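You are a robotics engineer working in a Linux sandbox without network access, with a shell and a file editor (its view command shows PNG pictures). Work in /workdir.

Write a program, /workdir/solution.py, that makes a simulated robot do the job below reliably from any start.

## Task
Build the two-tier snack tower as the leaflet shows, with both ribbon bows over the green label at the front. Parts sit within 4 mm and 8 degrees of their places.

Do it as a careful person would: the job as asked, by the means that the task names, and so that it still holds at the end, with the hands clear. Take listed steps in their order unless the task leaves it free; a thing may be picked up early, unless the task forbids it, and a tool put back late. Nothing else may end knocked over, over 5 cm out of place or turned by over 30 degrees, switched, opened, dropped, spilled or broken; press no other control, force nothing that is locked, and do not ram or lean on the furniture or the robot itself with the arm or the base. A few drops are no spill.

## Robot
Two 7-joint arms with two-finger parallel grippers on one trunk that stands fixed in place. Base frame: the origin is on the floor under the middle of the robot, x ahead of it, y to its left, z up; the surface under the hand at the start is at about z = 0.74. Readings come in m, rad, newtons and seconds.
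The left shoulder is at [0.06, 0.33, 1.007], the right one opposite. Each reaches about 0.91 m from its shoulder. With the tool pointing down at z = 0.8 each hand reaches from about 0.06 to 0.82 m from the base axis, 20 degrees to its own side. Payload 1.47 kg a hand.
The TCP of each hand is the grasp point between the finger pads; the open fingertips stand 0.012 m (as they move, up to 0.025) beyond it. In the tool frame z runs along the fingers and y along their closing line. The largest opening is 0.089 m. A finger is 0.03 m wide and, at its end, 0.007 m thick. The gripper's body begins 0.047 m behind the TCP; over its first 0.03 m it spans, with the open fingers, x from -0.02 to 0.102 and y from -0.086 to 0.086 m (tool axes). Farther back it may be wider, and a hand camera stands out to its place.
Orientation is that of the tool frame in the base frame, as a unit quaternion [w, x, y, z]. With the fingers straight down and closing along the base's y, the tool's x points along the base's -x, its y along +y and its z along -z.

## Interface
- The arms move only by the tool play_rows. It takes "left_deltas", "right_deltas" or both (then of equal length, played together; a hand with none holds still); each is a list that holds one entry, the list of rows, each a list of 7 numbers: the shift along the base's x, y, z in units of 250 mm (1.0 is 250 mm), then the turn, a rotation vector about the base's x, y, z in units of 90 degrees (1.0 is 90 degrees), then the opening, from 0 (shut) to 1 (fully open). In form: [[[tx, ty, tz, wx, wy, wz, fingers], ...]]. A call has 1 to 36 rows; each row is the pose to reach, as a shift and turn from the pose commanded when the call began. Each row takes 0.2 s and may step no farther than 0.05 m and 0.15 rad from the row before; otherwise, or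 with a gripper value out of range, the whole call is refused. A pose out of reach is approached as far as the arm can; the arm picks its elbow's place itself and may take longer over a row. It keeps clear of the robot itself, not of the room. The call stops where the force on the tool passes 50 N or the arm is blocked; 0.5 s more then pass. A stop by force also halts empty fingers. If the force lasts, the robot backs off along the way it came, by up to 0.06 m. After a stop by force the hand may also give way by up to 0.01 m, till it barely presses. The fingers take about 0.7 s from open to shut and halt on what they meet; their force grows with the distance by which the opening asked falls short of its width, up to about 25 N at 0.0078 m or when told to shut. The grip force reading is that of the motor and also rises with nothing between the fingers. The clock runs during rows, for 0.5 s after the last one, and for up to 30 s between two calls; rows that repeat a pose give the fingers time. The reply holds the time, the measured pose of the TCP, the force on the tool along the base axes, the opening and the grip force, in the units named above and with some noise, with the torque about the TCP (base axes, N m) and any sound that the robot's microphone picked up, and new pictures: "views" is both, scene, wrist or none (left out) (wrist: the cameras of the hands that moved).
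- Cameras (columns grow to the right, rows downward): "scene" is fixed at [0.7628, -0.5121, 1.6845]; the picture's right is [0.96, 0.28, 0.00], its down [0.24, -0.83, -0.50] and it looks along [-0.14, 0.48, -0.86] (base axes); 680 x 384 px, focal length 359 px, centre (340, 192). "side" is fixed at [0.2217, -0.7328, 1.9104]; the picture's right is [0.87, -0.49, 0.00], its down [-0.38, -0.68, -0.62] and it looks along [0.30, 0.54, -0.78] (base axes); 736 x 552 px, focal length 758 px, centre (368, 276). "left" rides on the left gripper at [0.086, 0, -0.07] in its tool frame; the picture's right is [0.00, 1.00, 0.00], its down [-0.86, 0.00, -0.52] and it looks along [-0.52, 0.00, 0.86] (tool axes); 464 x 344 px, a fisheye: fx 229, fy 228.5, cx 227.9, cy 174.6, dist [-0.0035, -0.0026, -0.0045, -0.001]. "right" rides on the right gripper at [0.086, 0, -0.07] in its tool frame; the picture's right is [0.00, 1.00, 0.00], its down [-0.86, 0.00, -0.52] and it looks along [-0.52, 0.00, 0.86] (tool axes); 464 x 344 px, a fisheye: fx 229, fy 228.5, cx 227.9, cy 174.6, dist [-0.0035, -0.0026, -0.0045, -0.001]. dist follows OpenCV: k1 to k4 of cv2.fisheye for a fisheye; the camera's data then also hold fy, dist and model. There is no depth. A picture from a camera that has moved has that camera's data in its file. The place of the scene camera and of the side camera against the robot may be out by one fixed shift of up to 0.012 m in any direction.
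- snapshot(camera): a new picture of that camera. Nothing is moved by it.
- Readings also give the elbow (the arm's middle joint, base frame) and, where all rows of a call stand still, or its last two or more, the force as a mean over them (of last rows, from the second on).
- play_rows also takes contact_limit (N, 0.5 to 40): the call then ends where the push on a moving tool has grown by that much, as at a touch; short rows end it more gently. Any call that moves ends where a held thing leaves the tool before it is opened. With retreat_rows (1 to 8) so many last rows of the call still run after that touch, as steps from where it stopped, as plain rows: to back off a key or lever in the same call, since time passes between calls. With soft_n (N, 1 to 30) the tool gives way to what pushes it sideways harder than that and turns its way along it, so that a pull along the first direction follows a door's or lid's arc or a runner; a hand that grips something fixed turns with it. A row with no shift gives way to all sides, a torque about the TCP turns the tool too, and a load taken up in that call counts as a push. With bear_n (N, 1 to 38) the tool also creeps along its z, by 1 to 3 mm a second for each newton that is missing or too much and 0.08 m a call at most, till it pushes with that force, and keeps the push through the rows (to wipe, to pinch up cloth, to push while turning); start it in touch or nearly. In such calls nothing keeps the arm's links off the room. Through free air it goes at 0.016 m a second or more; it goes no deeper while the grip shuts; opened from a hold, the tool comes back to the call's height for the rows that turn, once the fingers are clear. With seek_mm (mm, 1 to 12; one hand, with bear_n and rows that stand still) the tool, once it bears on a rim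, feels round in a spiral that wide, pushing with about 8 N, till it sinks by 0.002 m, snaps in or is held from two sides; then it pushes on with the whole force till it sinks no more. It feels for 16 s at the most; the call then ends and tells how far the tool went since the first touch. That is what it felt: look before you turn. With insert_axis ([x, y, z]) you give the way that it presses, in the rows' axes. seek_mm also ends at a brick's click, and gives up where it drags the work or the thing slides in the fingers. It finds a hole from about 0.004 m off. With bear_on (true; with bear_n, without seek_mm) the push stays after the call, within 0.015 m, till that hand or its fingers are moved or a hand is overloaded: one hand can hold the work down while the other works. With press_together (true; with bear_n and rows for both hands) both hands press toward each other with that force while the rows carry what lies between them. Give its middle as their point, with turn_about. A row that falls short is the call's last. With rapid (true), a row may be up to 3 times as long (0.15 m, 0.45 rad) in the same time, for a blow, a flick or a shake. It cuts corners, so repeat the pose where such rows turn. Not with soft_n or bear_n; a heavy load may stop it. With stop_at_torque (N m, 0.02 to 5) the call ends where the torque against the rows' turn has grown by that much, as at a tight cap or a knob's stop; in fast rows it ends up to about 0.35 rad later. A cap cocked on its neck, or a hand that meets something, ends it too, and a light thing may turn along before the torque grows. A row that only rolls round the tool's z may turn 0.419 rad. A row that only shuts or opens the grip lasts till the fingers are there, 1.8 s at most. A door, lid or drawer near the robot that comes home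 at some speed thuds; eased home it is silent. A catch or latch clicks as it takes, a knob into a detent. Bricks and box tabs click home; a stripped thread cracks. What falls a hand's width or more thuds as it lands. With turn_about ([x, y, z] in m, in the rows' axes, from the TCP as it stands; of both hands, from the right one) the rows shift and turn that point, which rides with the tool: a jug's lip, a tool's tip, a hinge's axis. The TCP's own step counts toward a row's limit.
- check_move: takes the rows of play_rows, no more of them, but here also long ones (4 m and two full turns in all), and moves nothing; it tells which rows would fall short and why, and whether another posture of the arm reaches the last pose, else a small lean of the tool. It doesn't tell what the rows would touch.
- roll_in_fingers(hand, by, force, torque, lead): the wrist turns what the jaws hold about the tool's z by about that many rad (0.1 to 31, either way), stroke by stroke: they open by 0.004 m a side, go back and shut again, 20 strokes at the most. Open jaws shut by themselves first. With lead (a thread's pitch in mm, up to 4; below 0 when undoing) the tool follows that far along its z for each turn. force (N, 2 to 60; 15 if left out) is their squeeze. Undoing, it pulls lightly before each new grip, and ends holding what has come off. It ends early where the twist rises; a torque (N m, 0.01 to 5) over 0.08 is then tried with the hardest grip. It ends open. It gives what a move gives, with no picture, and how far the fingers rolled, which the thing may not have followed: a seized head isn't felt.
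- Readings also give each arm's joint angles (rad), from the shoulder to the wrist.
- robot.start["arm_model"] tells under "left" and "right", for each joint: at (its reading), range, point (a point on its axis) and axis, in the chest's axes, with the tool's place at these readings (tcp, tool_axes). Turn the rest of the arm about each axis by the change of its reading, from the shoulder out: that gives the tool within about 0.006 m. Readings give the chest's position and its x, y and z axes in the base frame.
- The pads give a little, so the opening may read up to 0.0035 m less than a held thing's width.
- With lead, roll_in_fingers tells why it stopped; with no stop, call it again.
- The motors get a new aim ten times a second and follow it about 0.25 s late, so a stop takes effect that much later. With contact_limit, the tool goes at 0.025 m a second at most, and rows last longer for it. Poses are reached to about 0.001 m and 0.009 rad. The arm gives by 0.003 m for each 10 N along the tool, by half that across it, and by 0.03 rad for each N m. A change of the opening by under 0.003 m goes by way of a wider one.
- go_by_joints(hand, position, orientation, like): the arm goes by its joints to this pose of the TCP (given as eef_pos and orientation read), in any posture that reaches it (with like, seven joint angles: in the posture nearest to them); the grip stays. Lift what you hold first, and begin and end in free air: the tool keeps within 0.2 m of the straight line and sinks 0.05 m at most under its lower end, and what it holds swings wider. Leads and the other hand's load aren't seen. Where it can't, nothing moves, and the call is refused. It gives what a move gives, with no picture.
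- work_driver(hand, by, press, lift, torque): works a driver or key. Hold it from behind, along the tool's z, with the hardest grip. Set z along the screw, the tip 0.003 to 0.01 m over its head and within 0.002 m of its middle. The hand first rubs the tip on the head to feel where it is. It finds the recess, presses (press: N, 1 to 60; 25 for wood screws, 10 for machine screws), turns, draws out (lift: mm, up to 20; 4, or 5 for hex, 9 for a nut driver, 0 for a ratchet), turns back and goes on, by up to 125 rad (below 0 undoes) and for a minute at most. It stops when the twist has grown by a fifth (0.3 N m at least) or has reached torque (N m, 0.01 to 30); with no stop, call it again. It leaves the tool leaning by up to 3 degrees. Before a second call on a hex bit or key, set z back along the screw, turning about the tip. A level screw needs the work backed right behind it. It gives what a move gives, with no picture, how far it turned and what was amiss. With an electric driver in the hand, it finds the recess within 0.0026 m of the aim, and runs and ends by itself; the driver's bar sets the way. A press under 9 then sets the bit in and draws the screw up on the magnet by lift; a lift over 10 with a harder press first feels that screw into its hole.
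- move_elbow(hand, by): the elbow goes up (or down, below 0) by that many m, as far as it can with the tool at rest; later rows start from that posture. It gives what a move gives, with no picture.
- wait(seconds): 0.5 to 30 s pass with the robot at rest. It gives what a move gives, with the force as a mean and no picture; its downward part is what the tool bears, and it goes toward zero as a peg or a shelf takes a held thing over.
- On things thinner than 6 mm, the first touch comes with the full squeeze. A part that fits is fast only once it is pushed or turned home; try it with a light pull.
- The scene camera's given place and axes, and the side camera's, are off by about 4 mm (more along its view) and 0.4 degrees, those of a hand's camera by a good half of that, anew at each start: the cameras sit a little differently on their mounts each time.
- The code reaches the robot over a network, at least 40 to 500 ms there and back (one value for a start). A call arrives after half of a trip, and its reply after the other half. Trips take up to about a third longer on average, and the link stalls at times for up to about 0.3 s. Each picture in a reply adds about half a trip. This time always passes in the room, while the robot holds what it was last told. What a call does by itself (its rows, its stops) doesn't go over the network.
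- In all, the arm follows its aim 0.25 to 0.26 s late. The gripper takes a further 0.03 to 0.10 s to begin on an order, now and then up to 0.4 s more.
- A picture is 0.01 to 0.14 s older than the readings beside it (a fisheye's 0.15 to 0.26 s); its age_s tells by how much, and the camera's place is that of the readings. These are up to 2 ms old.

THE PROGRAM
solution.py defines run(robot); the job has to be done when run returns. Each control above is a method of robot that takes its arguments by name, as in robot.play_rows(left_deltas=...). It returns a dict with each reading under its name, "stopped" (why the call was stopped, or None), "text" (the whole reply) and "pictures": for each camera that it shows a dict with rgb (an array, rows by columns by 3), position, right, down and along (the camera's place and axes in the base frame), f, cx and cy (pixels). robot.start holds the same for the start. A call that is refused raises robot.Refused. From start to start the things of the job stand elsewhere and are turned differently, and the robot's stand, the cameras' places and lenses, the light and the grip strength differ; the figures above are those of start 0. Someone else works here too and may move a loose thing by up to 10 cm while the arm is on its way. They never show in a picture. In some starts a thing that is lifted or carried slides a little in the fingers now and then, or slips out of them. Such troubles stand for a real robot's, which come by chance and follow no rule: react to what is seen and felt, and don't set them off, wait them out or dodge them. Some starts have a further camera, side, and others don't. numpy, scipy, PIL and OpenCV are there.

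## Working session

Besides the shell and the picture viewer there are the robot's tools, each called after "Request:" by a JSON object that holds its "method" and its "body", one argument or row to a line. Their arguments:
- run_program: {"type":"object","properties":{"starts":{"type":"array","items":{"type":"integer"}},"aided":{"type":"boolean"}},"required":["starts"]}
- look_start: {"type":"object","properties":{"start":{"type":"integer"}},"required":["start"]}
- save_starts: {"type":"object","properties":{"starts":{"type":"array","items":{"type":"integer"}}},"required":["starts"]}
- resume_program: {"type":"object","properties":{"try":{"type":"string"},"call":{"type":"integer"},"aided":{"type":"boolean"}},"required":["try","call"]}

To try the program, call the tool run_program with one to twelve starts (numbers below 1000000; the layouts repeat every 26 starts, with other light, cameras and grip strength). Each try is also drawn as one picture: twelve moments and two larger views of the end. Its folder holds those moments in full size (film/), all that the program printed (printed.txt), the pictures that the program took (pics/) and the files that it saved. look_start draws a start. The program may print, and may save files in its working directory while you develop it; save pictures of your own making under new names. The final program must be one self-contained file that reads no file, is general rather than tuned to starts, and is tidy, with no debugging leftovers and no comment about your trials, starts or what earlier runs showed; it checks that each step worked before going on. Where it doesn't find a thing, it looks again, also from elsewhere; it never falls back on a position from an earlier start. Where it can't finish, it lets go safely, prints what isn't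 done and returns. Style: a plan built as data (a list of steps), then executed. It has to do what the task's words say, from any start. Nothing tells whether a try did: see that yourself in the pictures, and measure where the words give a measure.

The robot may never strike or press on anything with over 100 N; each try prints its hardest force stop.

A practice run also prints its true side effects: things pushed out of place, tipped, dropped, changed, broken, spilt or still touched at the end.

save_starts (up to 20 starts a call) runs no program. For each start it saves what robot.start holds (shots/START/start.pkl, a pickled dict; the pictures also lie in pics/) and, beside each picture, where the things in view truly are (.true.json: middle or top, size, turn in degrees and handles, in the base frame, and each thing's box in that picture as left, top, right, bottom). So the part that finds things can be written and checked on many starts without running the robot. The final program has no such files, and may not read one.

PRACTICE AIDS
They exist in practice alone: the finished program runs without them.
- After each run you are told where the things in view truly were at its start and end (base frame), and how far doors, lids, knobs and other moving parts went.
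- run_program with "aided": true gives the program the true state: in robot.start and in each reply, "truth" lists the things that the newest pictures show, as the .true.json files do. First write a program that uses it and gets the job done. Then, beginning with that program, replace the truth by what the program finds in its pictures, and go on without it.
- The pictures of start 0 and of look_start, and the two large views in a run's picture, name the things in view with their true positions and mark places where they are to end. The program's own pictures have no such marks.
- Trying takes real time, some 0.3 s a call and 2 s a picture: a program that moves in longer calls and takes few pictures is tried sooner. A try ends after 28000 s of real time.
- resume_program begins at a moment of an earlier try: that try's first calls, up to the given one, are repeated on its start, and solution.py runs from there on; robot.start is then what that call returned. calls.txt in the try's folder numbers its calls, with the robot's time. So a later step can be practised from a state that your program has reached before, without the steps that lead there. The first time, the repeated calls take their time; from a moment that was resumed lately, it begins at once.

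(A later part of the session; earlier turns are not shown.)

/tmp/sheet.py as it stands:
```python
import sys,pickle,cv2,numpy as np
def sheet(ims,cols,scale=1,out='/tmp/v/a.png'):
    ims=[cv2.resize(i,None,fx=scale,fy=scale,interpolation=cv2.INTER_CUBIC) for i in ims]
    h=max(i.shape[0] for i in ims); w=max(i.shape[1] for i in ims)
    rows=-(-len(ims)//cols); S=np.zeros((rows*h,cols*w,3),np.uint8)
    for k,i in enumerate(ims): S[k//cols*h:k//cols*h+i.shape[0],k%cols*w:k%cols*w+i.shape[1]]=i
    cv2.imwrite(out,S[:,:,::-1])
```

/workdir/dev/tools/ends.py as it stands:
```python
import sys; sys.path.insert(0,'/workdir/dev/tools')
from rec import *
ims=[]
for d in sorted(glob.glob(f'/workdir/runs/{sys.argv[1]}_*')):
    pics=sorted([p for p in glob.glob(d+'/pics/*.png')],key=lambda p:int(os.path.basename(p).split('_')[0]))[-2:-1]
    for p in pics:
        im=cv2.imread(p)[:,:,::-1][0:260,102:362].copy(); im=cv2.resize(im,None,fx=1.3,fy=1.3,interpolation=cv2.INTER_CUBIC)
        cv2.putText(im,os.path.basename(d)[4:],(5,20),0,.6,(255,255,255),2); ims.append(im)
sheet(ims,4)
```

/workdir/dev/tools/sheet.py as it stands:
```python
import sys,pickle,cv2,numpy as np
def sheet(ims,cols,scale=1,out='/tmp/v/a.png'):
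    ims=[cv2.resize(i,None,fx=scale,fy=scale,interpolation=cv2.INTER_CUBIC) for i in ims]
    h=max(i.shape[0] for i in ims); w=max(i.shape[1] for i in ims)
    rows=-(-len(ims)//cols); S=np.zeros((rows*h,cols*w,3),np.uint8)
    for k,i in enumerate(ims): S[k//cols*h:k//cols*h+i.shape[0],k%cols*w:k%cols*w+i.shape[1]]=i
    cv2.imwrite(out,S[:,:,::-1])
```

Request:
{"method": "run_program", "body": {
  "starts": [150,151,152,153,154,155,156,157,158,159,160,161]
}}

```text
start 150: the program ran to its end; ended at 751 s after 440 calls; force stops 0; side effects: none; picture: runs/034_start150/film.png
truly, at the start (base frame, m): tower base middle [0.595, -0.06, 0.765], turned -90.0 degrees; pandan wafer pack middle [0.506, 0.437, 0.786], turned 15.0 degrees; chocolate wafer pack middle [0.532, 0.158, 0.795], turned 121.0 degrees; pandan wafer pack middle [0.706, 0.292, 0.795], turned -57.0 degrees; chocolate wafer pack middle [0.799, 0.216, 0.786], turned 1.0 degrees; pandan wafer pack middle [0.765, 0.276, 0.795], turned -74.0 degrees; chocolate wafer pack middle [0.798, 0.409, 0.786], turned -15.0 degrees; pandan wafer pack middle [0.653, 0.351, 0.795], turned -55.0 degrees; chocolate wafer pack middle [0.641, 0.418, 0.786], turned -83.0 degrees; toffee bar middle [0.562, 0.206, 0.784], turned 24.0 degrees; toffee bar middle [0.491, 0.325, 0.784], turned 89.0 degrees; toffee bar middle [0.41, -0.105, 0.748], turned -92.0 degrees; toffee bar middle [0.515, 0.215, 0.784], turned -135.0 degrees; card column middle [0.38, -0.186, 0.76], turned 1.0 degrees; upper tier middle [0.69, -0.25, 0.799], turned -90.0 degrees; large ribbon hoop middle [0.581, -0.39, 0.762], turned -90.0 degrees
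truly, at the end (base frame, m): tower base middle [0.595, -0.06, 0.765], turned -90.0 degrees; pandan wafer pack middle [0.594, -0.126, 0.809], turned -180.0 degrees; chocolate wafer pack middle [0.641, -0.107, 0.809], turned 45.0 degrees; pandan wafer pack middle [0.595, 0.006, 0.809], turned 0.0 degrees; chocolate wafer pack middle [0.548, -0.106, 0.809], turned -45.0 degrees; pandan wafer pack middle [0.662, -0.06, 0.809], turned -90.0 degrees; chocolate wafer pack middle [0.549, -0.012, 0.809], turned 45.0 degrees; pandan wafer pack middle [0.53, -0.06, 0.809], turned -90.0 degrees; chocolate wafer pack middle [0.642, -0.012, 0.809], turned -45.0 degrees; toffee bar middle [0.596, -0.096, 0.9], turned -1.0 degrees; toffee bar middle [0.596, -0.024, 0.9], turned -1.0 degrees; toffee bar middle [0.561, -0.06, 0.9], turned 90.0 degrees; toffee bar middle [0.633, -0.06, 0.9], turned 90.0 degrees; card column middle [0.595, -0.059, 0.81], turned 90.0 degrees; upper tier middle [0.596, -0.06, 0.897], turned 0.0 degrees; large ribbon hoop middle [0.586, -0.059, 0.794], turned -90.0 degrees
Trouble, stand the column in the base's middle: the card column is not as it was put down.
The tower is built.

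start 151: the program ran to its end; ended at 831 s after 441 calls; force stops 0; side effects: none; picture: runs/034_start151/film.png
truly, at the start (base frame, m): tower base middle [0.595, 0.04, 0.765], turned -90.0 degrees; pandan wafer pack middle [0.461, 0.374, 0.795], turned -131.0 degrees; chocolate wafer pack middle [0.733, 0.079, 0.795], turned 114.0 degrees; pandan wafer pack middle [0.74, 0.293, 0.795], turned 115.0 degrees; chocolate wafer pack middle [0.491, 0.215, 0.795], turned 76.0 degrees; pandan wafer pack middle [0.562, 0.33, 0.795], turned 57.0 degrees; chocolate wafer pack middle [0.785, 0.522, 0.786], turned -124.0 degrees; pandan wafer pack middle [0.389, 0.106, 0.759], turned 169.0 degrees; chocolate wafer pack middle [0.503, 0.312, 0.795], turned -78.0 degrees; toffee bar middle [0.821, 0.353, 0.775], turned 51.0 degrees; toffee bar middle [0.703, 0.526, 0.748], turned 1.0 degrees; toffee bar middle [0.65, 0.314, 0.784], turned 74.0 degrees; toffee bar middle [0.668, 0.443, 0.784], turned 90.0 degrees; card column middle [0.752, -0.008, 0.796], turned 81.0 degrees; upper tier middle [0.69, -0.15, 0.799], turned -90.0 degrees; large ribbon hoop middle [0.58, -0.29, 0.762], turned -90.0 degrees
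truly, at the end (base frame, m): tower base middle [0.595, 0.04, 0.765], turned -90.0 degrees; pandan wafer pack middle [0.594, 0.106, 0.809], turned 0.0 degrees; chocolate wafer pack middle [0.549, 0.086, 0.809], turned -135.0 degrees; pandan wafer pack middle [0.662, 0.04, 0.809], turned 90.0 degrees; chocolate wafer pack middle [0.642, -0.006, 0.809], turned 45.0 degrees; pandan wafer pack middle [0.595, -0.026, 0.809], turned -180.0 degrees; chocolate wafer pack middle [0.548, -0.008, 0.809], turned -45.0 degrees; pandan wafer pack middle [0.529, 0.04, 0.809], turned -90.0 degrees; chocolate wafer pack middle [0.642, 0.087, 0.809], turned 135.0 degrees; toffee bar middle [0.596, 0.076, 0.9], turned -1.0 degrees; toffee bar middle [0.559, 0.041, 0.9], turned 88.0 degrees; toffee bar middle [0.632, 0.04, 0.9], turned 88.0 degrees; toffee bar middle [0.595, 0.004, 0.9], turned 179.0 degrees; card column middle [0.595, 0.04, 0.81], turned 89.0 degrees; upper tier middle [0.596, 0.04, 0.897], turned -1.0 degrees; large ribbon hoop middle [0.585, 0.041, 0.794], turned -89.0 degrees
The tower is built.

start 152: the program ran to its end; ended at 2007 s after 1161 calls; force stops 0; side effects: none; picture: runs/034_start152/film.png
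truly, at the start (base frame, m): tower base middle [0.595, 0.04, 0.765], turned -90.0 degrees; pandan wafer pack middle [0.742, 0.502, 0.786], turned 105.0 degrees; chocolate wafer pack middle [0.518, 0.539, 0.751], turned 3.0 degrees; pandan wafer pack middle [0.595, 0.453, 0.795], turned -107.0 degrees; chocolate wafer pack middle [0.546, 0.313, 0.795], turned 73.0 degrees; pandan wafer pack middle [0.386, 0.147, 0.786], turned 178.0 degrees; chocolate wafer pack middle [0.672, 0.186, 0.795], turned -7.0 degrees; pandan wafer pack middle [0.841, 0.424, 0.786], turned -154.0 degrees; chocolate wafer pack middle [0.727, 0.185, 0.795], turned 8.0 degrees; toffee bar middle [0.623, 0.37, 0.784], turned -157.0 degrees; toffee bar middle [0.749, 0.351, 0.784], turned 101.0 degrees; toffee bar middle [0.586, 0.239, 0.784], turned -1.0 degrees; toffee bar middle [0.88, 0.328, 0.775], turned 170.0 degrees; card column middle [0.926, -0.26, 0.787], turned 151.0 degrees; upper tier middle [0.69, -0.15, 0.799], turned -90.0 degrees; large ribbon hoop middle [0.58, -0.29, 0.762], turned -90.0 degrees
truly, at the end (base frame, m): tower base middle [0.595, 0.04, 0.765], turned -90.0 degrees; pandan wafer pack middle [0.596, 0.106, 0.809], turned 0.0 degrees; chocolate wafer pack middle [0.548, 0.087, 0.809], turned -135.0 degrees; pandan wafer pack middle [0.661, 0.041, 0.809], turned -90.0 degrees; chocolate wafer pack middle [0.548, -0.007, 0.809], turned 135.0 degrees; pandan wafer pack middle [0.596, -0.026, 0.809], turned 0.0 degrees; chocolate wafer pack middle [0.642, -0.007, 0.809], turned -135.0 degrees; pandan wafer pack middle [0.528, 0.041, 0.809], turned -90.0 degrees; chocolate wafer pack middle [0.642, 0.087, 0.809], turned -45.0 degrees; toffee bar middle [0.632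, 0.039, 0.9], turned -90.0 degrees; toffee bar middle [0.596, 0.003, 0.9], turned -1.0 degrees; toffee bar middle [0.6, 0.142, 0.771], turned 78.0 degrees; toffee bar middle [0.596, 0.076, 0.9], turned -180.0 degrees; card column middle [0.596, 0.039, 0.81], turned 90.0 degrees; upper tier middle [0.596, 0.039, 0.897], turned 180.0 degrees; large ribbon hoop middle [0.585, 0.04, 0.794], turned -90.0 degrees
Trouble, stand the column in the base's middle: the card column is not as it was put down.
Trouble, put a toffee bar at the back of the upper tier: the toffee bar slipped out of the fingers.
Trouble, put a toffee bar at the left of the upper tier: the toffee bar slipped out of the fingers.
Trouble, put a toffee bar at the front of the upper tier: no grip on the toffee bar was found.
Trouble, put a toffee bar at the front of the upper tier: no grip on the toffee bar was found.
Trouble, put a toffee bar at the front of the upper tier: no grip on the toffee bar was found.
Trouble, put a toffee bar at the front of the upper tier: no grip on the toffee bar was found.
Trouble, put a toffee bar at the front of the upper tier: the toffee bar is not where it was.
Trouble, put a toffee bar at the front of the upper tier: no grip on the toffee bar was found.
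Trouble, put a toffee bar at the front of the upper tier: the toffee bar looks different from close by.
Trouble, put a toffee bar at the front of the upper tier: no grip on the toffee bar was found.
Trouble, put a toffee bar at the front of the upper tier: no grip on the toffee bar was found.
Trouble, put a toffee bar at the front of the upper tier: no grip on the toffee bar was found.
Trouble, put a toffee bar at the front of the upper tier: no grip on the toffee bar was found.
Trouble, put a toffee bar at the front of the upper tier: no grip on the toffee bar was found.
Trouble, put a toffee bar at the front of the upper tier: no grip on the toffee bar was found.
Trouble, put a toffee bar at the front of the upper tier: the toffee bar is not where it was.
Not done: put a toffee bar at the front of the upper tier.
Not done: lower the small hoop round the bars.
Not done: put the crescent in the post.
Not done: check the whole tower.

start 153: the program ran to its end; ended at 845 s after 471 calls; force stops 0; side effects: none; picture: runs/034_start153/film.png
truly, at the start (base frame, m): tower base middle [0.565, 0.001, 0.765], turned -83.0 degrees; pandan wafer pack middle [0.819, 0.37, 0.795], turned -102.0 degrees; chocolate wafer pack middle [0.854, 0.251, 0.786], turned -84.0 degrees; pandan wafer pack middle [0.511, 0.274, 0.795], turned -80.0 degrees; chocolate wafer pack middle [0.737, 0.122, 0.795], turned -72.0 degrees; pandan wafer pack middle [0.941, 0.31, 0.786], turned -82.0 degrees; chocolate wafer pack middle [0.544, 0.178, 0.795], turned 97.0 degrees; pandan wafer pack middle [0.686, 0.437, 0.786], turned 22.0 degrees; chocolate wafer pack middle [0.65, 0.273, 0.795], turned -92.0 degrees; toffee bar middle [0.473, 0.449, 0.775], turned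 168.0 degrees; toffee bar middle [0.568, 0.309, 0.784], turned 55.0 degrees; toffee bar middle [0.615, 0.365, 0.784], turned -25.0 degrees; toffee bar middle [0.649, 0.151, 0.784], turned 3.0 degrees; card column middle [0.626, -0.202, 0.796], turned -25.0 degrees; upper tier middle [0.74, -0.2, 0.799], turned -90.0 degrees; large ribbon hoop middle [0.631, -0.34, 0.762], turned -90.0 degrees
truly, at the end (base frame, m): tower base middle [0.58, 0.016, 0.765], turned -88.0 degrees; pandan wafer pack middle [0.577, 0.082, 0.809], turned 1.0 degrees; chocolate wafer pack middle [0.532, 0.062, 0.809], turned 47.0 degrees; pandan wafer pack middle [0.646, 0.018, 0.809], turned -88.0 degrees; chocolate wafer pack middle [0.535, -0.032, 0.809], turned 137.0 degrees; pandan wafer pack middle [0.514, 0.013, 0.809], turned 92.0 degrees; chocolate wafer pack middle [0.628, -0.028, 0.809], turned -133.0 degrees; pandan wafer pack middle [0.583, -0.05, 0.809], turned -178.0 degrees; chocolate wafer pack middle [0.625, 0.064, 0.809], turned -43.0 degrees; toffee bar middle [0.58, 0.051, 0.9], turned 2.0 degrees; toffee bar middle [0.582, -0.021, 0.9], turned 1.0 degrees; toffee bar middle [0.617, 0.016, 0.9], turned 92.0 degrees; toffee bar middle [0.545, 0.015, 0.9], turned -89.0 degrees; card column middle [0.58, 0.015, 0.81], turned 2.0 degrees; upper tier middle [0.581, 0.016, 0.897], turned -178.0 degrees; large ribbon hoop middle [0.57, 0.018, 0.794], turned -89.0 degrees
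The tower is built.

start 154: the program ran to its end; ended at 1058 s after 628 calls; force stops 0; side effects: none; picture: runs/034_start154/film.png
truly, at the start (base frame, m): tower base middle [0.698, -0.042, 0.765], turned -180.0 degrees; pandan wafer pack middle [0.638, 0.297, 0.795], turned 43.0 degrees; chocolate wafer pack middle [0.822, 0.351, 0.786], turned 121.0 degrees; pandan wafer pack middle [0.539, 0.056, 0.795], turned 142.0 degrees; chocolate wafer pack middle [0.657, 0.395, 0.786], turned 55.0 degrees; pandan wafer pack middle [0.743, 0.27, 0.795], turned -55.0 degrees; chocolate wafer pack middle [0.436, 0.162, 0.751], turned -81.0 degrees; pandan wafer pack middle [0.88, 0.277, 0.786], turned 24.0 degrees; chocolate wafer pack middle [0.574, 0.137, 0.795], turned 26.0 degrees; toffee bar middle [0.904, 0.199, 0.775], turned -6.0 degrees; toffee bar middle [0.759, 0.219, 0.784], turned -37.0 degrees; toffee bar middle [0.571, 0.195, 0.784], turned 143.0 degrees; toffee bar middle [0.442, -0.017, 0.756], turned 131.0 degrees; card column middle [0.569, -0.277, 0.796], turned 145.0 degrees; upper tier middle [0.74, -0.3, 0.799], turned -90.0 degrees; large ribbon hoop middle [0.631, -0.44, 0.762], turned -90.0 degrees
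truly, at the end (base frame, m): tower base middle [0.649, -0.046, 0.765], turned -91.0 degrees; pandan wafer pack middle [0.649, -0.112, 0.809], turned 179.0 degrees; chocolate wafer pack middle [0.697, -0.001, 0.809], turned 134.0 degrees; pandan wafer pack middle [0.716, -0.047, 0.809], turned 89.0 degrees; chocolate wafer pack middle [0.695, -0.094, 0.809], turned -136.0 degrees; pandan wafer pack middle [0.65, 0.02, 0.809], turned 179.0 degrees; chocolate wafer pack middle [0.602, -0.091, 0.809], turned -46.0 degrees; pandan wafer pack middle [0.584, -0.045, 0.809], turned -91.0 degrees; chocolate wafer pack middle [0.603, 0.001, 0.809], turned -136.0 degrees; toffee bar middle [0.614, -0.045, 0.9], turned -90.0 degrees; toffee bar middle [0.65, -0.082, 0.9], turned -1.0 degrees; toffee bar middle [0.687, -0.046, 0.9], turned 90.0 degrees; toffee bar middle [0.65, -0.01, 0.9], turned 180.0 degrees; card column middle [0.649, -0.045, 0.81], turned -90.0 degrees; upper tier middle [0.65, -0.046, 0.897], turned 180.0 degrees; large ribbon hoop middle [0.64, -0.044, 0.794], turned -91.0 degrees
Trouble, put a brown pack at the back right of the base: the brown pack slipped out of the fingers.
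Trouble, put a toffee bar at the left of the upper tier: the toffee bar slipped out of the fingers.
Trouble, put a toffee bar at the left of the upper tier: the toffee bar is not as it was put down.
The tower is built.

start 155: the program ran to its end; ended at 920 s after 542 calls; force stops 0; side effects: none; picture: runs/034_start155/film.png
truly, at the start (base frame, m): tower base middle [0.595, 0.04, 0.765], turned -90.0 degrees; pandan wafer pack middle [0.773, 0.331, 0.795], turned -142.0 degrees; chocolate wafer pack middle [0.615, 0.176, 0.795], turned 11.0 degrees; pandan wafer pack middle [0.855, 0.427, 0.759], turned -9.0 degrees; chocolate wafer pack middle [0.669, 0.201, 0.795], turned 168.0 degrees; pandan wafer pack middle [0.753, 0.253, 0.795], turned -70.0 degrees; chocolate wafer pack middle [0.505, 0.537, 0.759], turned 170.0 degrees; pandan wafer pack middle [0.458, 0.285, 0.795], turned -54.0 degrees; chocolate wafer pack middle [0.385, 0.225, 0.751], turned -99.0 degrees; toffee bar middle [0.698, 0.521, 0.775], turned -93.0 degrees; toffee bar middle [0.606, 0.386, 0.784], turned -99.0 degrees; toffee bar middle [0.461, 0.384, 0.784], turned 15.0 degrees; toffee bar middle [0.737, 0.097, 0.784], turned 43.0 degrees; card column middle [0.475, -0.155, 0.796], turned 160.0 degrees; upper tier middle [0.69, -0.15, 0.799], turned -90.0 degrees; large ribbon hoop middle [0.58, -0.29, 0.762], turned -90.0 degrees
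truly, at the end (base frame, m): tower base middle [0.595, 0.04, 0.765], turned -90.0 degrees; pandan wafer pack middle [0.595, 0.106, 0.809], turned 0.0 degrees; chocolate wafer pack middle [0.642, 0.086, 0.809], turned -45.0 degrees; pandan wafer pack middle [0.53, 0.041, 0.809], turned -90.0 degrees; chocolate wafer pack middle [0.642, -0.006, 0.809], turned 45.0 degrees; pandan wafer pack middle [0.596, -0.026, 0.809], turned 0.0 degrees; chocolate wafer pack middle [0.548, 0.087, 0.809], turned -135.0 degrees; pandan wafer pack middle [0.661, 0.039, 0.809], turned 90.0 degrees; chocolate wafer pack middle [0.548, -0.007, 0.809], turned -45.0 degrees; toffee bar middle [0.632, 0.04, 0.9], turned -90.0 degrees; toffee bar middle [0.595, 0.076, 0.9], turned 0.0 degrees; toffee bar middle [0.596, 0.003, 0.9], turned 0.0 degrees; toffee bar middle [0.56, 0.039, 0.9], turned 91.0 degrees; card column middle [0.595, 0.04, 0.81], turned 180.0 degrees; upper tier middle [0.595, 0.04, 0.897], turned -179.0 degrees; large ribbon hoop middle [0.585, 0.042, 0.794], turned -91.0 degrees
The tower is built.

start 156: the program ran to its end; ended at 1154 s after 516 calls; force stops 0; side effects: none; picture: runs/034_start156/film.png
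truly, at the start (base frame, m): tower base middle [0.564, 0.008, 0.765], turned -90.0 degrees; pandan wafer pack middle [0.772, 0.279, 0.795], turned -174.0 degrees; chocolate wafer pack middle [0.459, 0.226, 0.795], turned -43.0 degrees; pandan wafer pack middle [0.539, 0.165, 0.795], turned -174.0 degrees; chocolate wafer pack middle [0.729, 0.337, 0.795], turned -131.0 degrees; pandan wafer pack middle [0.75, -0.05, 0.795], turned -63.0 degrees; chocolate wafer pack middle [0.601, 0.326, 0.795], turned 176.0 degrees; pandan wafer pack middle [0.488, 0.314, 0.795], turned 128.0 degrees; chocolate wafer pack middle [0.844, 0.249, 0.786], turned 34.0 degrees; toffee bar middle [0.571, 0.268, 0.784], turned 11.0 degrees; toffee bar middle [0.41, 0.42, 0.775], turned -76.0 degrees; toffee bar middle [0.334, 0.076, 0.775], turned 148.0 degrees; toffee bar middle [0.665, 0.161, 0.784], turned 156.0 degrees; card column middle [0.504, -0.159, 0.796], turned 47.0 degrees; upper tier middle [0.69, -0.2, 0.799], turned -90.0 degrees; large ribbon hoop middle [0.581, -0.34, 0.762], turned -90.0 degrees
truly, at the end (base frame, m): tower base middle [0.566, 0.046, 0.765], turned -83.0 degrees; pandan wafer pack middle [0.558, 0.112, 0.809], turned -173.0 degrees; chocolate wafer pack middle [0.525, -0.005, 0.809], turned -38.0 degrees; pandan wafer pack middle [0.632, 0.055, 0.809], turned -83.0 degrees; chocolate wafer pack middle [0.606, 0.099, 0.809], turned -38.0 degrees; pandan wafer pack middle [0.501, 0.038, 0.809], turned -82.0 degrees; chocolate wafer pack middle [0.619, 0.006, 0.809], turned 52.0 degrees; pandan wafer pack middle [0.574, -0.019, 0.809], turned 7.0 degrees; chocolate wafer pack middle [0.514, 0.087, 0.809], turned 52.0 degrees; toffee bar middle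 [0.602, 0.05, 0.9], turned 97.0 degrees; toffee bar middle [0.531, 0.042, 0.9], turned -84.0 degrees; toffee bar middle [0.562, 0.083, 0.9], turned -174.0 degrees; toffee bar middle [0.571, 0.011, 0.9], turned 7.0 degrees; card column middle [0.566, 0.047, 0.81], turned 97.0 degrees; upper tier middle [0.566, 0.046, 0.897], turned -84.0 degrees; large ribbon hoop middle [0.557, 0.046, 0.794], turned -83.0 degrees
Trouble, put a brown pack at the front right of the base: the brown pack slipped out of the fingers.
Trouble, lower the large hoop round the packs: the large hoop slipped out of the fingers.
Trouble, set the upper tier on the column: the upper tier looks different from close by.
The tower is built.

start 157: the program ran to its end; ended at 1052 s after 601 calls; force stops 0; side effects: none; picture: runs/034_start157/film.png
truly, at the start (base frame, m): tower base middle [0.663, 0.056, 0.765], turned 178.0 degrees; pandan wafer pack middle [0.8, 0.368, 0.786], turned 56.0 degrees; chocolate wafer pack middle [0.681, 0.351, 0.795], turned 39.0 degrees; pandan wafer pack middle [0.482, 0.516, 0.786], turned -61.0 degrees; chocolate wafer pack middle [0.576, 0.414, 0.795], turned -31.0 degrees; pandan wafer pack middle [0.457, 0.411, 0.795], turned 116.0 degrees; chocolate wafer pack middle [0.617, 0.2, 0.795], turned 15.0 degrees; pandan wafer pack middle [0.739, 0.359, 0.795], turned 27.0 degrees; chocolate wafer pack middle [0.719, 0.502, 0.786], turned -38.0 degrees; toffee bar middle [0.467, 0.359, 0.784], turned -130.0 degrees; toffee bar middle [0.505, 0.42, 0.784], turned -55.0 degrees; toffee bar middle [0.503, 0.117, 0.784], turned 22.0 degrees; toffee bar middle [0.478, 0.048, 0.784], turned -57.0 degrees; card column middle [0.498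, -0.122, 0.796], turned 28.0 degrees; upper tier middle [0.69, -0.15, 0.799], turned -90.0 degrees; large ribbon hoop middle [0.581, -0.29, 0.762], turned -90.0 degrees
truly, at the end (base frame, m): tower base middle [0.625, 0.034, 0.765], turned -90.0 degrees; pandan wafer pack middle [0.559, 0.034, 0.809], turned -91.0 degrees; chocolate wafer pack middle [0.578, 0.081, 0.809], turned 45.0 degrees; pandan wafer pack middle [0.625, -0.032, 0.809], turned 0.0 degrees; chocolate wafer pack middle [0.578, -0.013, 0.809], turned -45.0 degrees; pandan wafer pack middle [0.625, 0.1, 0.809], turned 0.0 degrees; chocolate wafer pack middle [0.671, -0.013, 0.809], turned -135.0 degrees; pandan wafer pack middle [0.691, 0.033, 0.809], turned -90.0 degrees; chocolate wafer pack middle [0.673, 0.081, 0.809], turned 134.0 degrees; toffee bar middle [0.626, 0.071, 0.9], turned 180.0 degrees; toffee bar middle [0.591, 0.036, 0.9], turned -90.0 degrees; toffee bar middle [0.627, -0.002, 0.9], turned -1.0 degrees; toffee bar middle [0.663, 0.034, 0.9], turned -90.0 degrees; card column middle [0.626, 0.035, 0.81], turned 0.0 degrees; upper tier middle [0.626, 0.035, 0.897], turned 180.0 degrees; large ribbon hoop middle [0.617, 0.031, 0.794], turned -91.0 degrees
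Trouble, put a toffee bar at the front of the upper tier: the toffee bar slipped out of the fingers.
Trouble, put the crescent in the post: the crescent topper slipped out of the fingers.
Trouble, put the crescent in the post: the crescent topper is not where it was.
Trouble, put the crescent in the post: the crescent topper looks different from close by.
The tower is built.

start 158: the program ran to its end; ended at 771 s after 447 calls; force stops 0; side effects: none; picture: runs/034_start158/film.png
truly, at the start (base frame, m): tower base middle [0.595, -0.16, 0.765], turned -90.0 degrees; pandan wafer pack middle [0.77, 0.096, 0.795], turned 133.0 degrees; chocolate wafer pack middle [0.597, 0.111, 0.795], turned -95.0 degrees; pandan wafer pack middle [0.569, 0.012, 0.795], turned 64.0 degrees; chocolate wafer pack middle [0.746, 0.198, 0.795], turned -50.0 degrees; pandan wafer pack middle [0.691, 0.322, 0.786], turned 18.0 degrees; chocolate wafer pack middle [0.63, 0.316, 0.786], turned -108.0 degrees; pandan wafer pack middle [0.388, -0.01, 0.759], turned -11.0 degrees; chocolate wafer pack middle [0.634, 0.217, 0.795], turned 110.0 degrees; toffee bar middle [0.491, 0.217, 0.784], turned -98.0 degrees; toffee bar middle [0.76, 0.316, 0.775], turned 53.0 degrees; toffee bar middle [0.748, -0.139, 0.784], turned -23.0 degrees; toffee bar middle [0.773, 0.151, 0.784], turned 4.0 degrees; card column middle [0.469, -0.335, 0.796], turned 88.0 degrees; upper tier middle [0.69, -0.35, 0.799], turned -90.0 degrees; large ribbon hoop middle [0.581, -0.49, 0.762], turned -90.0 degrees
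truly, at the end (base frame, m): tower base middle [0.595, -0.16, 0.765], turned -90.0 degrees; pandan wafer pack middle [0.594, -0.226, 0.809], turned 0.0 degrees; chocolate wafer pack middle [0.642, -0.206, 0.809], turned -135.0 degrees; pandan wafer pack middle [0.662, -0.16, 0.809], turned 90.0 degrees; chocolate wafer pack middle [0.549, -0.206, 0.809], turned -45.0 degrees; pandan wafer pack middle [0.594, -0.094, 0.809], turned -180.0 degrees; chocolate wafer pack middle [0.549, -0.113, 0.809], turned -135.0 degrees; pandan wafer pack middle [0.53, -0.16, 0.809], turned 90.0 degrees; chocolate wafer pack middle [0.642, -0.113, 0.809], turned -45.0 degrees; toffee bar middle [0.631, -0.161, 0.9], turned 89.0 degrees; toffee bar middle [0.595, -0.125, 0.9], turned 0.0 degrees; toffee bar middle [0.595, -0.197, 0.9], turned -1.0 degrees; toffee bar middle [0.558, -0.16, 0.9], turned 88.0 degrees; card column middle [0.595, -0.16, 0.81], turned 90.0 degrees; upper tier middle [0.595, -0.16, 0.897], turned -91.0 degrees; large ribbon hoop middle [0.586, -0.159, 0.794], turned -90.0 degrees
The tower is built.

start 159: the program ran to its end; ended at 1466 s after 696 calls; force stops 0; side effects: none; picture: runs/034_start159/film.png
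truly, at the start (base frame, m): tower base middle [0.591, -0.05, 0.765], turned -90.0 degrees; pandan wafer pack middle [0.852, 0.185, 0.759], turned -94.0 degrees; chocolate wafer pack middle [0.836, 0.262, 0.759], turned 161.0 degrees; pandan wafer pack middle [0.643, 0.204, 0.795], turned 47.0 degrees; chocolate wafer pack middle [0.779, 0.449, 0.759], turned 170.0 degrees; pandan wafer pack middle [0.748, -0.05, 0.795], turned -112.0 degrees; chocolate wafer pack middle [0.383, 0.24, 0.759], turned -92.0 degrees; pandan wafer pack middle [0.611, 0.283, 0.795], turned 82.0 degrees; chocolate wafer pack middle [0.693, 0.206, 0.795], turned 73.0 degrees; toffee bar middle [0.51, 0.105, 0.784], turned 175.0 degrees; toffee bar middle [0.592, 0.192, 0.784], turned 27.0 degrees; toffee bar middle [0.531, 0.264, 0.784], turned -162.0 degrees; toffee bar middle [0.455, 0.009, 0.784], turned 56.0 degrees; card column middle [0.491, -0.23, 0.796], turned -5.0 degrees; upper tier middle [0.687, -0.239, 0.799], turned -90.0 degrees; large ribbon hoop middle [0.577, -0.38, 0.762], turned -90.0 degrees
truly, at the end (base frame, m): tower base middle [0.591, -0.05, 0.765], turned -90.0 degrees; pandan wafer pack middle [0.525, -0.049, 0.809], turned -90.0 degrees; chocolate wafer pack middle [0.544, -0.097, 0.809], turned 135.0 degrees; pandan wafer pack middle [0.591, 0.016, 0.809], turned 0.0 degrees; chocolate wafer pack middle [0.544, -0.003, 0.809], turned 45.0 degrees; pandan wafer pack middle [0.592, -0.116, 0.809], turned 0.0 degrees; chocolate wafer pack middle [0.638, -0.003, 0.809], turned 135.0 degrees; pandan wafer pack middle [0.657, -0.05, 0.809], turned -90.0 degrees; chocolate wafer pack middle [0.639, -0.096, 0.809], turned 45.0 degrees; toffee bar middle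 [0.627, -0.049, 0.9], turned 90.0 degrees; toffee bar middle [0.592, -0.014, 0.9], turned 0.0 degrees; toffee bar middle [0.555, -0.049, 0.9], turned -91.0 degrees; toffee bar middle [0.592, -0.086, 0.9], turned 179.0 degrees; card column middle [0.592, -0.05, 0.81], turned 0.0 degrees; upper tier middle [0.591, -0.049, 0.897], turned -90.0 degrees; large ribbon hoop middle [0.582, -0.048, 0.794], turned -90.0 degrees
Trouble, put a green pack at the front of the base: the green pack slipped out of the fingers.
Trouble, put a brown pack at the back right of the base: the brown pack slipped out of the fingers.
Trouble, put a brown pack at the front left of the base: the brown pack slipped out of the fingers.
Trouble, put a brown pack at the front left of the base: the brown pack slipped out of the fingers.
The tower is built.

start 160: the program ran to its end; ended at 1359 s after 648 calls; force stops 0; side effects: none; picture: runs/034_start160/film.png
truly, at the start (base frame, m): tower base middle [0.595, 0.04, 0.765], turned -90.0 degrees; pandan wafer pack middle [0.382, 0.317, 0.751], turned -91.0 degrees; chocolate wafer pack middle [0.689, 0.593, 0.759], turned -180.0 degrees; pandan wafer pack middle [0.688, 0.509, 0.77], turned 179.0 degrees; chocolate wafer pack middle [0.909, 0.338, 0.786], turned 112.0 degrees; pandan wafer pack middle [0.853, 0.319, 0.786], turned -148.0 degrees; chocolate wafer pack middle [0.647, 0.193, 0.795], turned -179.0 degrees; pandan wafer pack middle [0.594, 0.541, 0.786], turned 6.0 degrees; chocolate wafer pack middle [0.509, 0.212, 0.795], turned 137.0 degrees; toffee bar middle [0.617, 0.476, 0.775], turned 180.0 degrees; toffee bar middle [0.503, 0.422, 0.784], turned -179.0 degrees; toffee bar middle [0.518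, 0.506, 0.748], turned 5.0 degrees; toffee bar middle [0.835, 0.363, 0.748], turned -86.0 degrees; card column middle [0.468, -0.139, 0.796], turned -12.0 degrees; upper tier middle [0.69, -0.15, 0.799], turned -90.0 degrees; large ribbon hoop middle [0.581, -0.29, 0.762], turned -90.0 degrees
truly, at the end (base frame, m): tower base middle [0.595, 0.04, 0.765], turned -90.0 degrees; pandan wafer pack middle [0.528, 0.04, 0.809], turned 90.0 degrees; chocolate wafer pack middle [0.549, 0.087, 0.809], turned 45.0 degrees; pandan wafer pack middle [0.595, 0.106, 0.809], turned 0.0 degrees; chocolate wafer pack middle [0.548, -0.005, 0.809], turned 135.0 degrees; pandan wafer pack middle [0.596, -0.025, 0.809], turned -180.0 degrees; chocolate wafer pack middle [0.642, 0.087, 0.809], turned 135.0 degrees; pandan wafer pack middle [0.662, 0.041, 0.809], turned 90.0 degrees; chocolate wafer pack middle [0.642, -0.007, 0.809], turned 45.0 degrees; toffee bar middle [0.631, 0.039, 0.9], turned 90.0 degrees; toffee bar middle [0.596, 0.003, 0.9], turned 179.0 degrees; toffee bar middle [0.596, 0.076, 0.9], turned -1.0 degrees; toffee bar middle [0.559, 0.04, 0.9], turned 90.0 degrees; card column middle [0.595, 0.04, 0.81], turned 0.0 degrees; upper tier middle [0.596, 0.04, 0.897], turned 90.0 degrees; large ribbon hoop middle [0.587, 0.042, 0.794], turned -90.0 degrees
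The tower is built.

start 161: the program ran to its end; ended at 892 s after 449 calls; force stops 0; side effects: none; picture: runs/034_start161/film.png
truly, at the start (base frame, m): tower base middle [0.475, 0.078, 0.765], turned 66.0 degrees; pandan wafer pack middle [0.836, 0.322, 0.751], turned -86.0 degrees; chocolate wafer pack middle [0.566, 0.539, 0.786], turned 89.0 degrees; pandan wafer pack middle [0.645, 0.407, 0.795], turned -50.0 degrees; chocolate wafer pack middle [0.617, 0.529, 0.786], turned -80.0 degrees; pandan wafer pack middle [0.647, 0.343, 0.795], turned 76.0 degrees; chocolate wafer pack middle [0.487, 0.277, 0.795], turned -96.0 degrees; pandan wafer pack middle [0.595, 0.396, 0.795], turned 107.0 degrees; chocolate wafer pack middle [0.799, 0.399, 0.786], turned 60.0 degrees; toffee bar middle [0.67, 0.188, 0.784], turned -34.0 degrees; toffee bar middle [0.667, 0.539, 0.775], turned -106.0 degrees; toffee bar middle [0.754, 0.117, 0.784], turned 119.0 degrees; toffee bar middle [0.493, 0.34, 0.784], turned -98.0 degrees; card column middle [0.468, -0.135, 0.796], turned 135.0 degrees; upper tier middle [0.69, -0.15, 0.799], turned -90.0 degrees; large ribbon hoop middle [0.58, -0.29, 0.762], turned -90.0 degrees
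truly, at the end (base frame, m): tower base middle [0.52, 0.077, 0.765], turned -90.0 degrees; pandan wafer pack middle [0.453, 0.078, 0.809], turned 90.0 degrees; chocolate wafer pack middle [0.473, 0.03, 0.809], turned -45.0 degrees; pandan wafer pack middle [0.519, 0.143, 0.809], turned 180.0 degrees; chocolate wafer pack middle [0.567, 0.124, 0.809], turned 134.0 degrees; pandan wafer pack middle [0.585, 0.077, 0.809], turned 90.0 degrees; chocolate wafer pack middle [0.567, 0.031, 0.809], turned -135.0 degrees; pandan wafer pack middle [0.519, 0.012, 0.809], turned 180.0 degrees; chocolate wafer pack middle [0.473, 0.124, 0.809], turned 45.0 degrees; toffee bar middle [0.556, 0.077, 0.9], turned -90.0 degrees; toffee bar middle [0.52, 0.114, 0.9], turned 0.0 degrees; toffee bar middle [0.484, 0.077, 0.9], turned 90.0 degrees; toffee bar middle [0.52, 0.041, 0.9], turned -180.0 degrees; card column middle [0.52, 0.077, 0.81], turned -90.0 degrees; upper tier middle [0.52, 0.078, 0.897], turned -90.0 degrees; large ribbon hoop middle [0.51, 0.08, 0.794], turned -90.0 degrees
Trouble, put a green pack at the front of the base: the green pack is not where it was.
The tower is built.
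```

```bash
cd /workdir; cmp solution.py dev/backup_final_0745.py && echo same; python3 dev/tools/ends.py 034; ls runs/034_start152 runs/034_start152/pics | head -12; ls runs/034_start152/pics | wc -l
```

```text
same
runs/034_start152:
calls.txt
film
film.png
pics
printed.txt
solution.py

runs/034_start152/pics:
000_left.json
000_left.png
000_right.json
882
```

View /tmp/v/a.png

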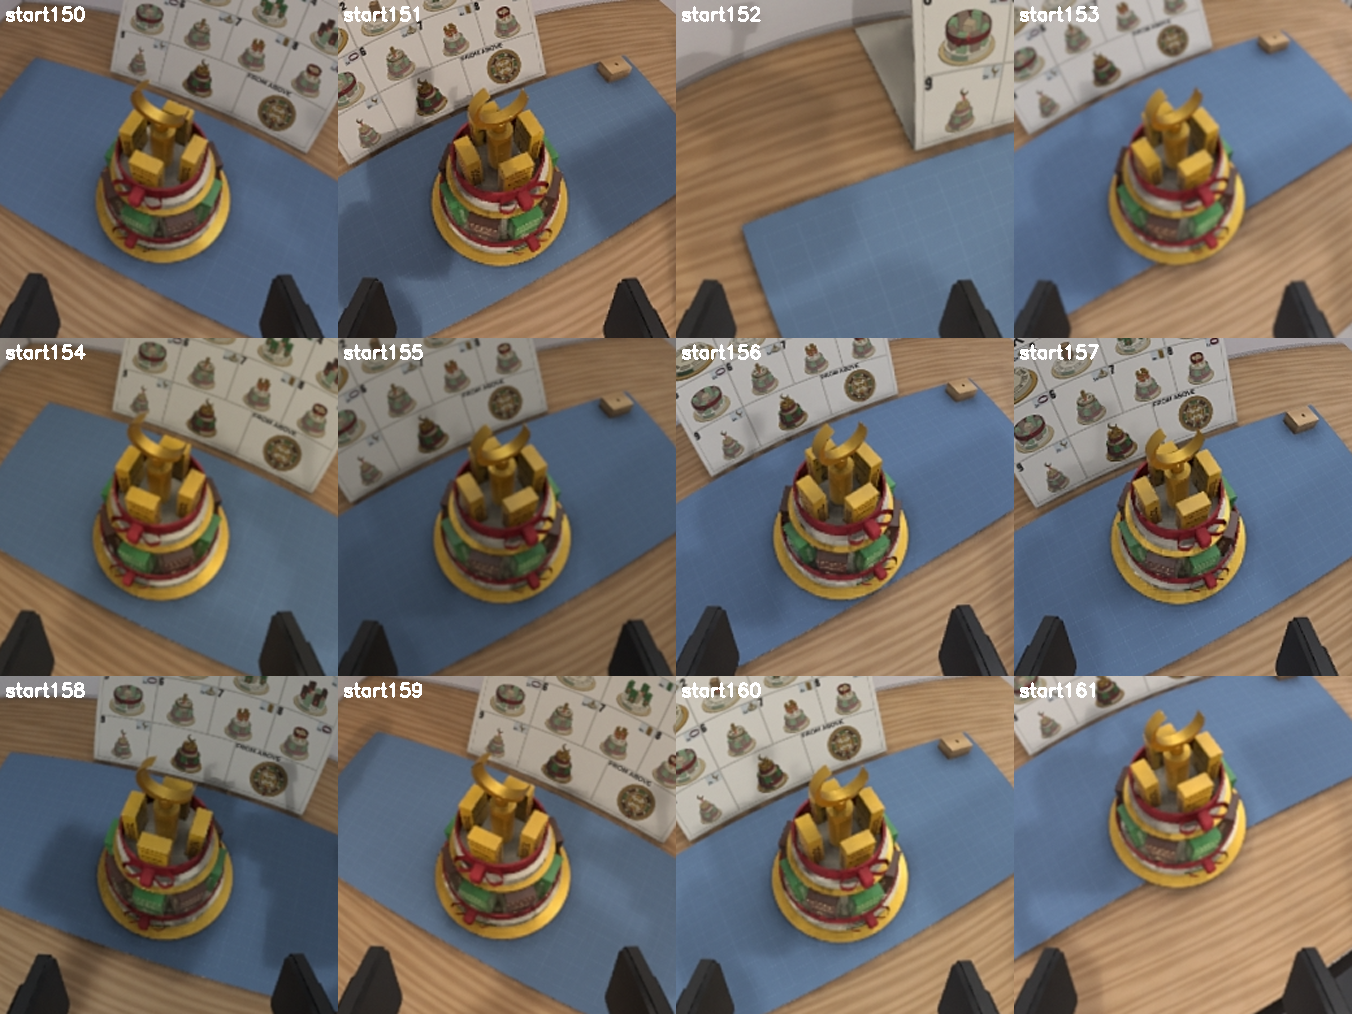

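```bash
cd /workdir; cat dev/tools/ends.py | head -20; cat dev/env.py | head -30 | cut -c1-170; ls runs/034_start152/pics/*.png | sed -n '150,260p' | xargs -n1 basename | tr '\n' ' ' | cut -c1-700; echo; ls runs/034_start156/pics/*.png | tail -4; cat $(ls runs/034_start156/pics/*.json | tail -1) | cut -c1-600
```

```text
import sys; sys.path.insert(0,'/workdir/dev/tools')
from rec import *
ims=[]
for d in sorted(glob.glob(f'/workdir/runs/{sys.argv[1]}_*')):
    pics=sorted([p for p in glob.glob(d+'/pics/*.png')],key=lambda p:int(os.path.basename(p).split('_')[0]))[-2:-1]
    for p in pics:
        im=cv2.imread(p)[:,:,::-1][0:260,102:362].copy(); im=cv2.resize(im,None,fx=1.3,fy=1.3,interpolation=cv2.INTER_CUBIC)
        cv2.putText(im,os.path.basename(d)[4:],(5,20),0,.6,(255,255,255),2); ims.append(im)
sheet(ims,4)
import glob,pickle,sys,os,json
_src=''.join(open(f).read() for f in sorted(glob.glob('/workdir/dev/p[0-9]*_*.py')))
open('/tmp/_all.py','w').write(_src)
exec(compile(_src,'/tmp/_all.py','exec'))
np.set_printoptions(precision=4,suppress=True,linewidth=160)
sys.path.insert(0,'/workdir/dev/tools')
def start_of(s): return pickle.load(open(f'/workdir/shots/{s}/start.pkl','rb'))
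def truth_of(s):
    out={}
    for f in sorted(glob.glob(f'/workdir/shots/{s%26}/pics/*.true.json')):
        for t in json.load(open(f))['things']: out[(t['name'],*np.round(t['centre'],2))]=t
    return list(out.values())
SETS={4:'007_start4',22:'007_start22',3:'008_start3',5:'008_start5',9:'008_start9',13:'008_start13',14:'008_start14',16:'008_start16',23:'008_start23'}
def raw_views(s): return pickle.load(open(f'/workdir/runs/{SETS[s]}/views.pkl','rb'))
def room_of(s):
    h=[t for t in truth_of(s) if 'hoop' in t['name']][0]['centre']
    return np.array([round(h[0]/.05-11.6)*.05+.62,round((h[1]+.04)/.05)*.05+.29,0])
def P(p): return {k:(np.array(v) if k in('position','right','down','along') else v) for k,v in p.items()}
from sheet import sheet
def tool_of(st,h): return pose(st[f'{h}_eef_pos'],Rotation.from_quat(np.roll(st[f'{h}_orientation'],-1)).as_matrix())
def views_of(s):
    cams={'left':Camera(),'right':Camera()}; out=[]
    for tag,h,p,st in raw_views(s):
        v=View(p,cams[h],placed(tool_of(st,h),HOUSING[:2]+fingers(st[f'{h}_gripper_width']))); v.tag,v.side=tag,h; out.append(v)
    return out
def draw(v,items,k=3,crop=None,others=()):
    im=cv2.resize(v.image,None,fx=k,fy=k,interpolation=cv2.INTER_CUBIC); P_=[]
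    for sh,f in items:
        e=visible_edges(sh,f,v,others)
        if not len(e): continue
179_left.png 184_left.png 186_left.png 195_left.png 197_left.png 203_left.png 208_left.png 210_left.png 216_left.png 218_left.png 224_left.png 227_left.png 229_left.png 236_left.png 238_left.png 243_left.png 247_left.png 249_left.png 255_left.png 257_left.png 263_left.png 266_left.png 268_left.png 276_left.png 282_left.png 286_left.png 289_left.png 297_left.png 303_left.png 308_left.png 310_left.png 312_left.png 315_left.png 317_left.png 324_left.png 326_left.png 331_left.png 335_right.png 338_right.png 344_right.png 351_right.png 355_right.png 357_right.png 363_right.png 365_right.png 373_right.png 377_left.png 379_left.png 388_left.png 390_left.png 393_left.png 395_left.png 397_left.png 39

runs/034_start156/pics/561_right.png
runs/034_start156/pics/565_left.png
runs/034_start156/pics/567_left.png
runs/034_start156/pics/569_left.png
{"position": [0.4603, -0.0768, 1.1942], "right": [-0.1567, -0.9876, -0.0009], "down": [-0.9871, 0.1566, -0.0345], "along": [0.0342, -0.0045, -0.9995], "f": 229.0, "cx": 227.9, "cy": 174.6, "fy": 228.5, "dist": [-0.0035, -0.0026, -0.0045, -0.001], "model": "fisheye", "age_s": 0.207}
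```

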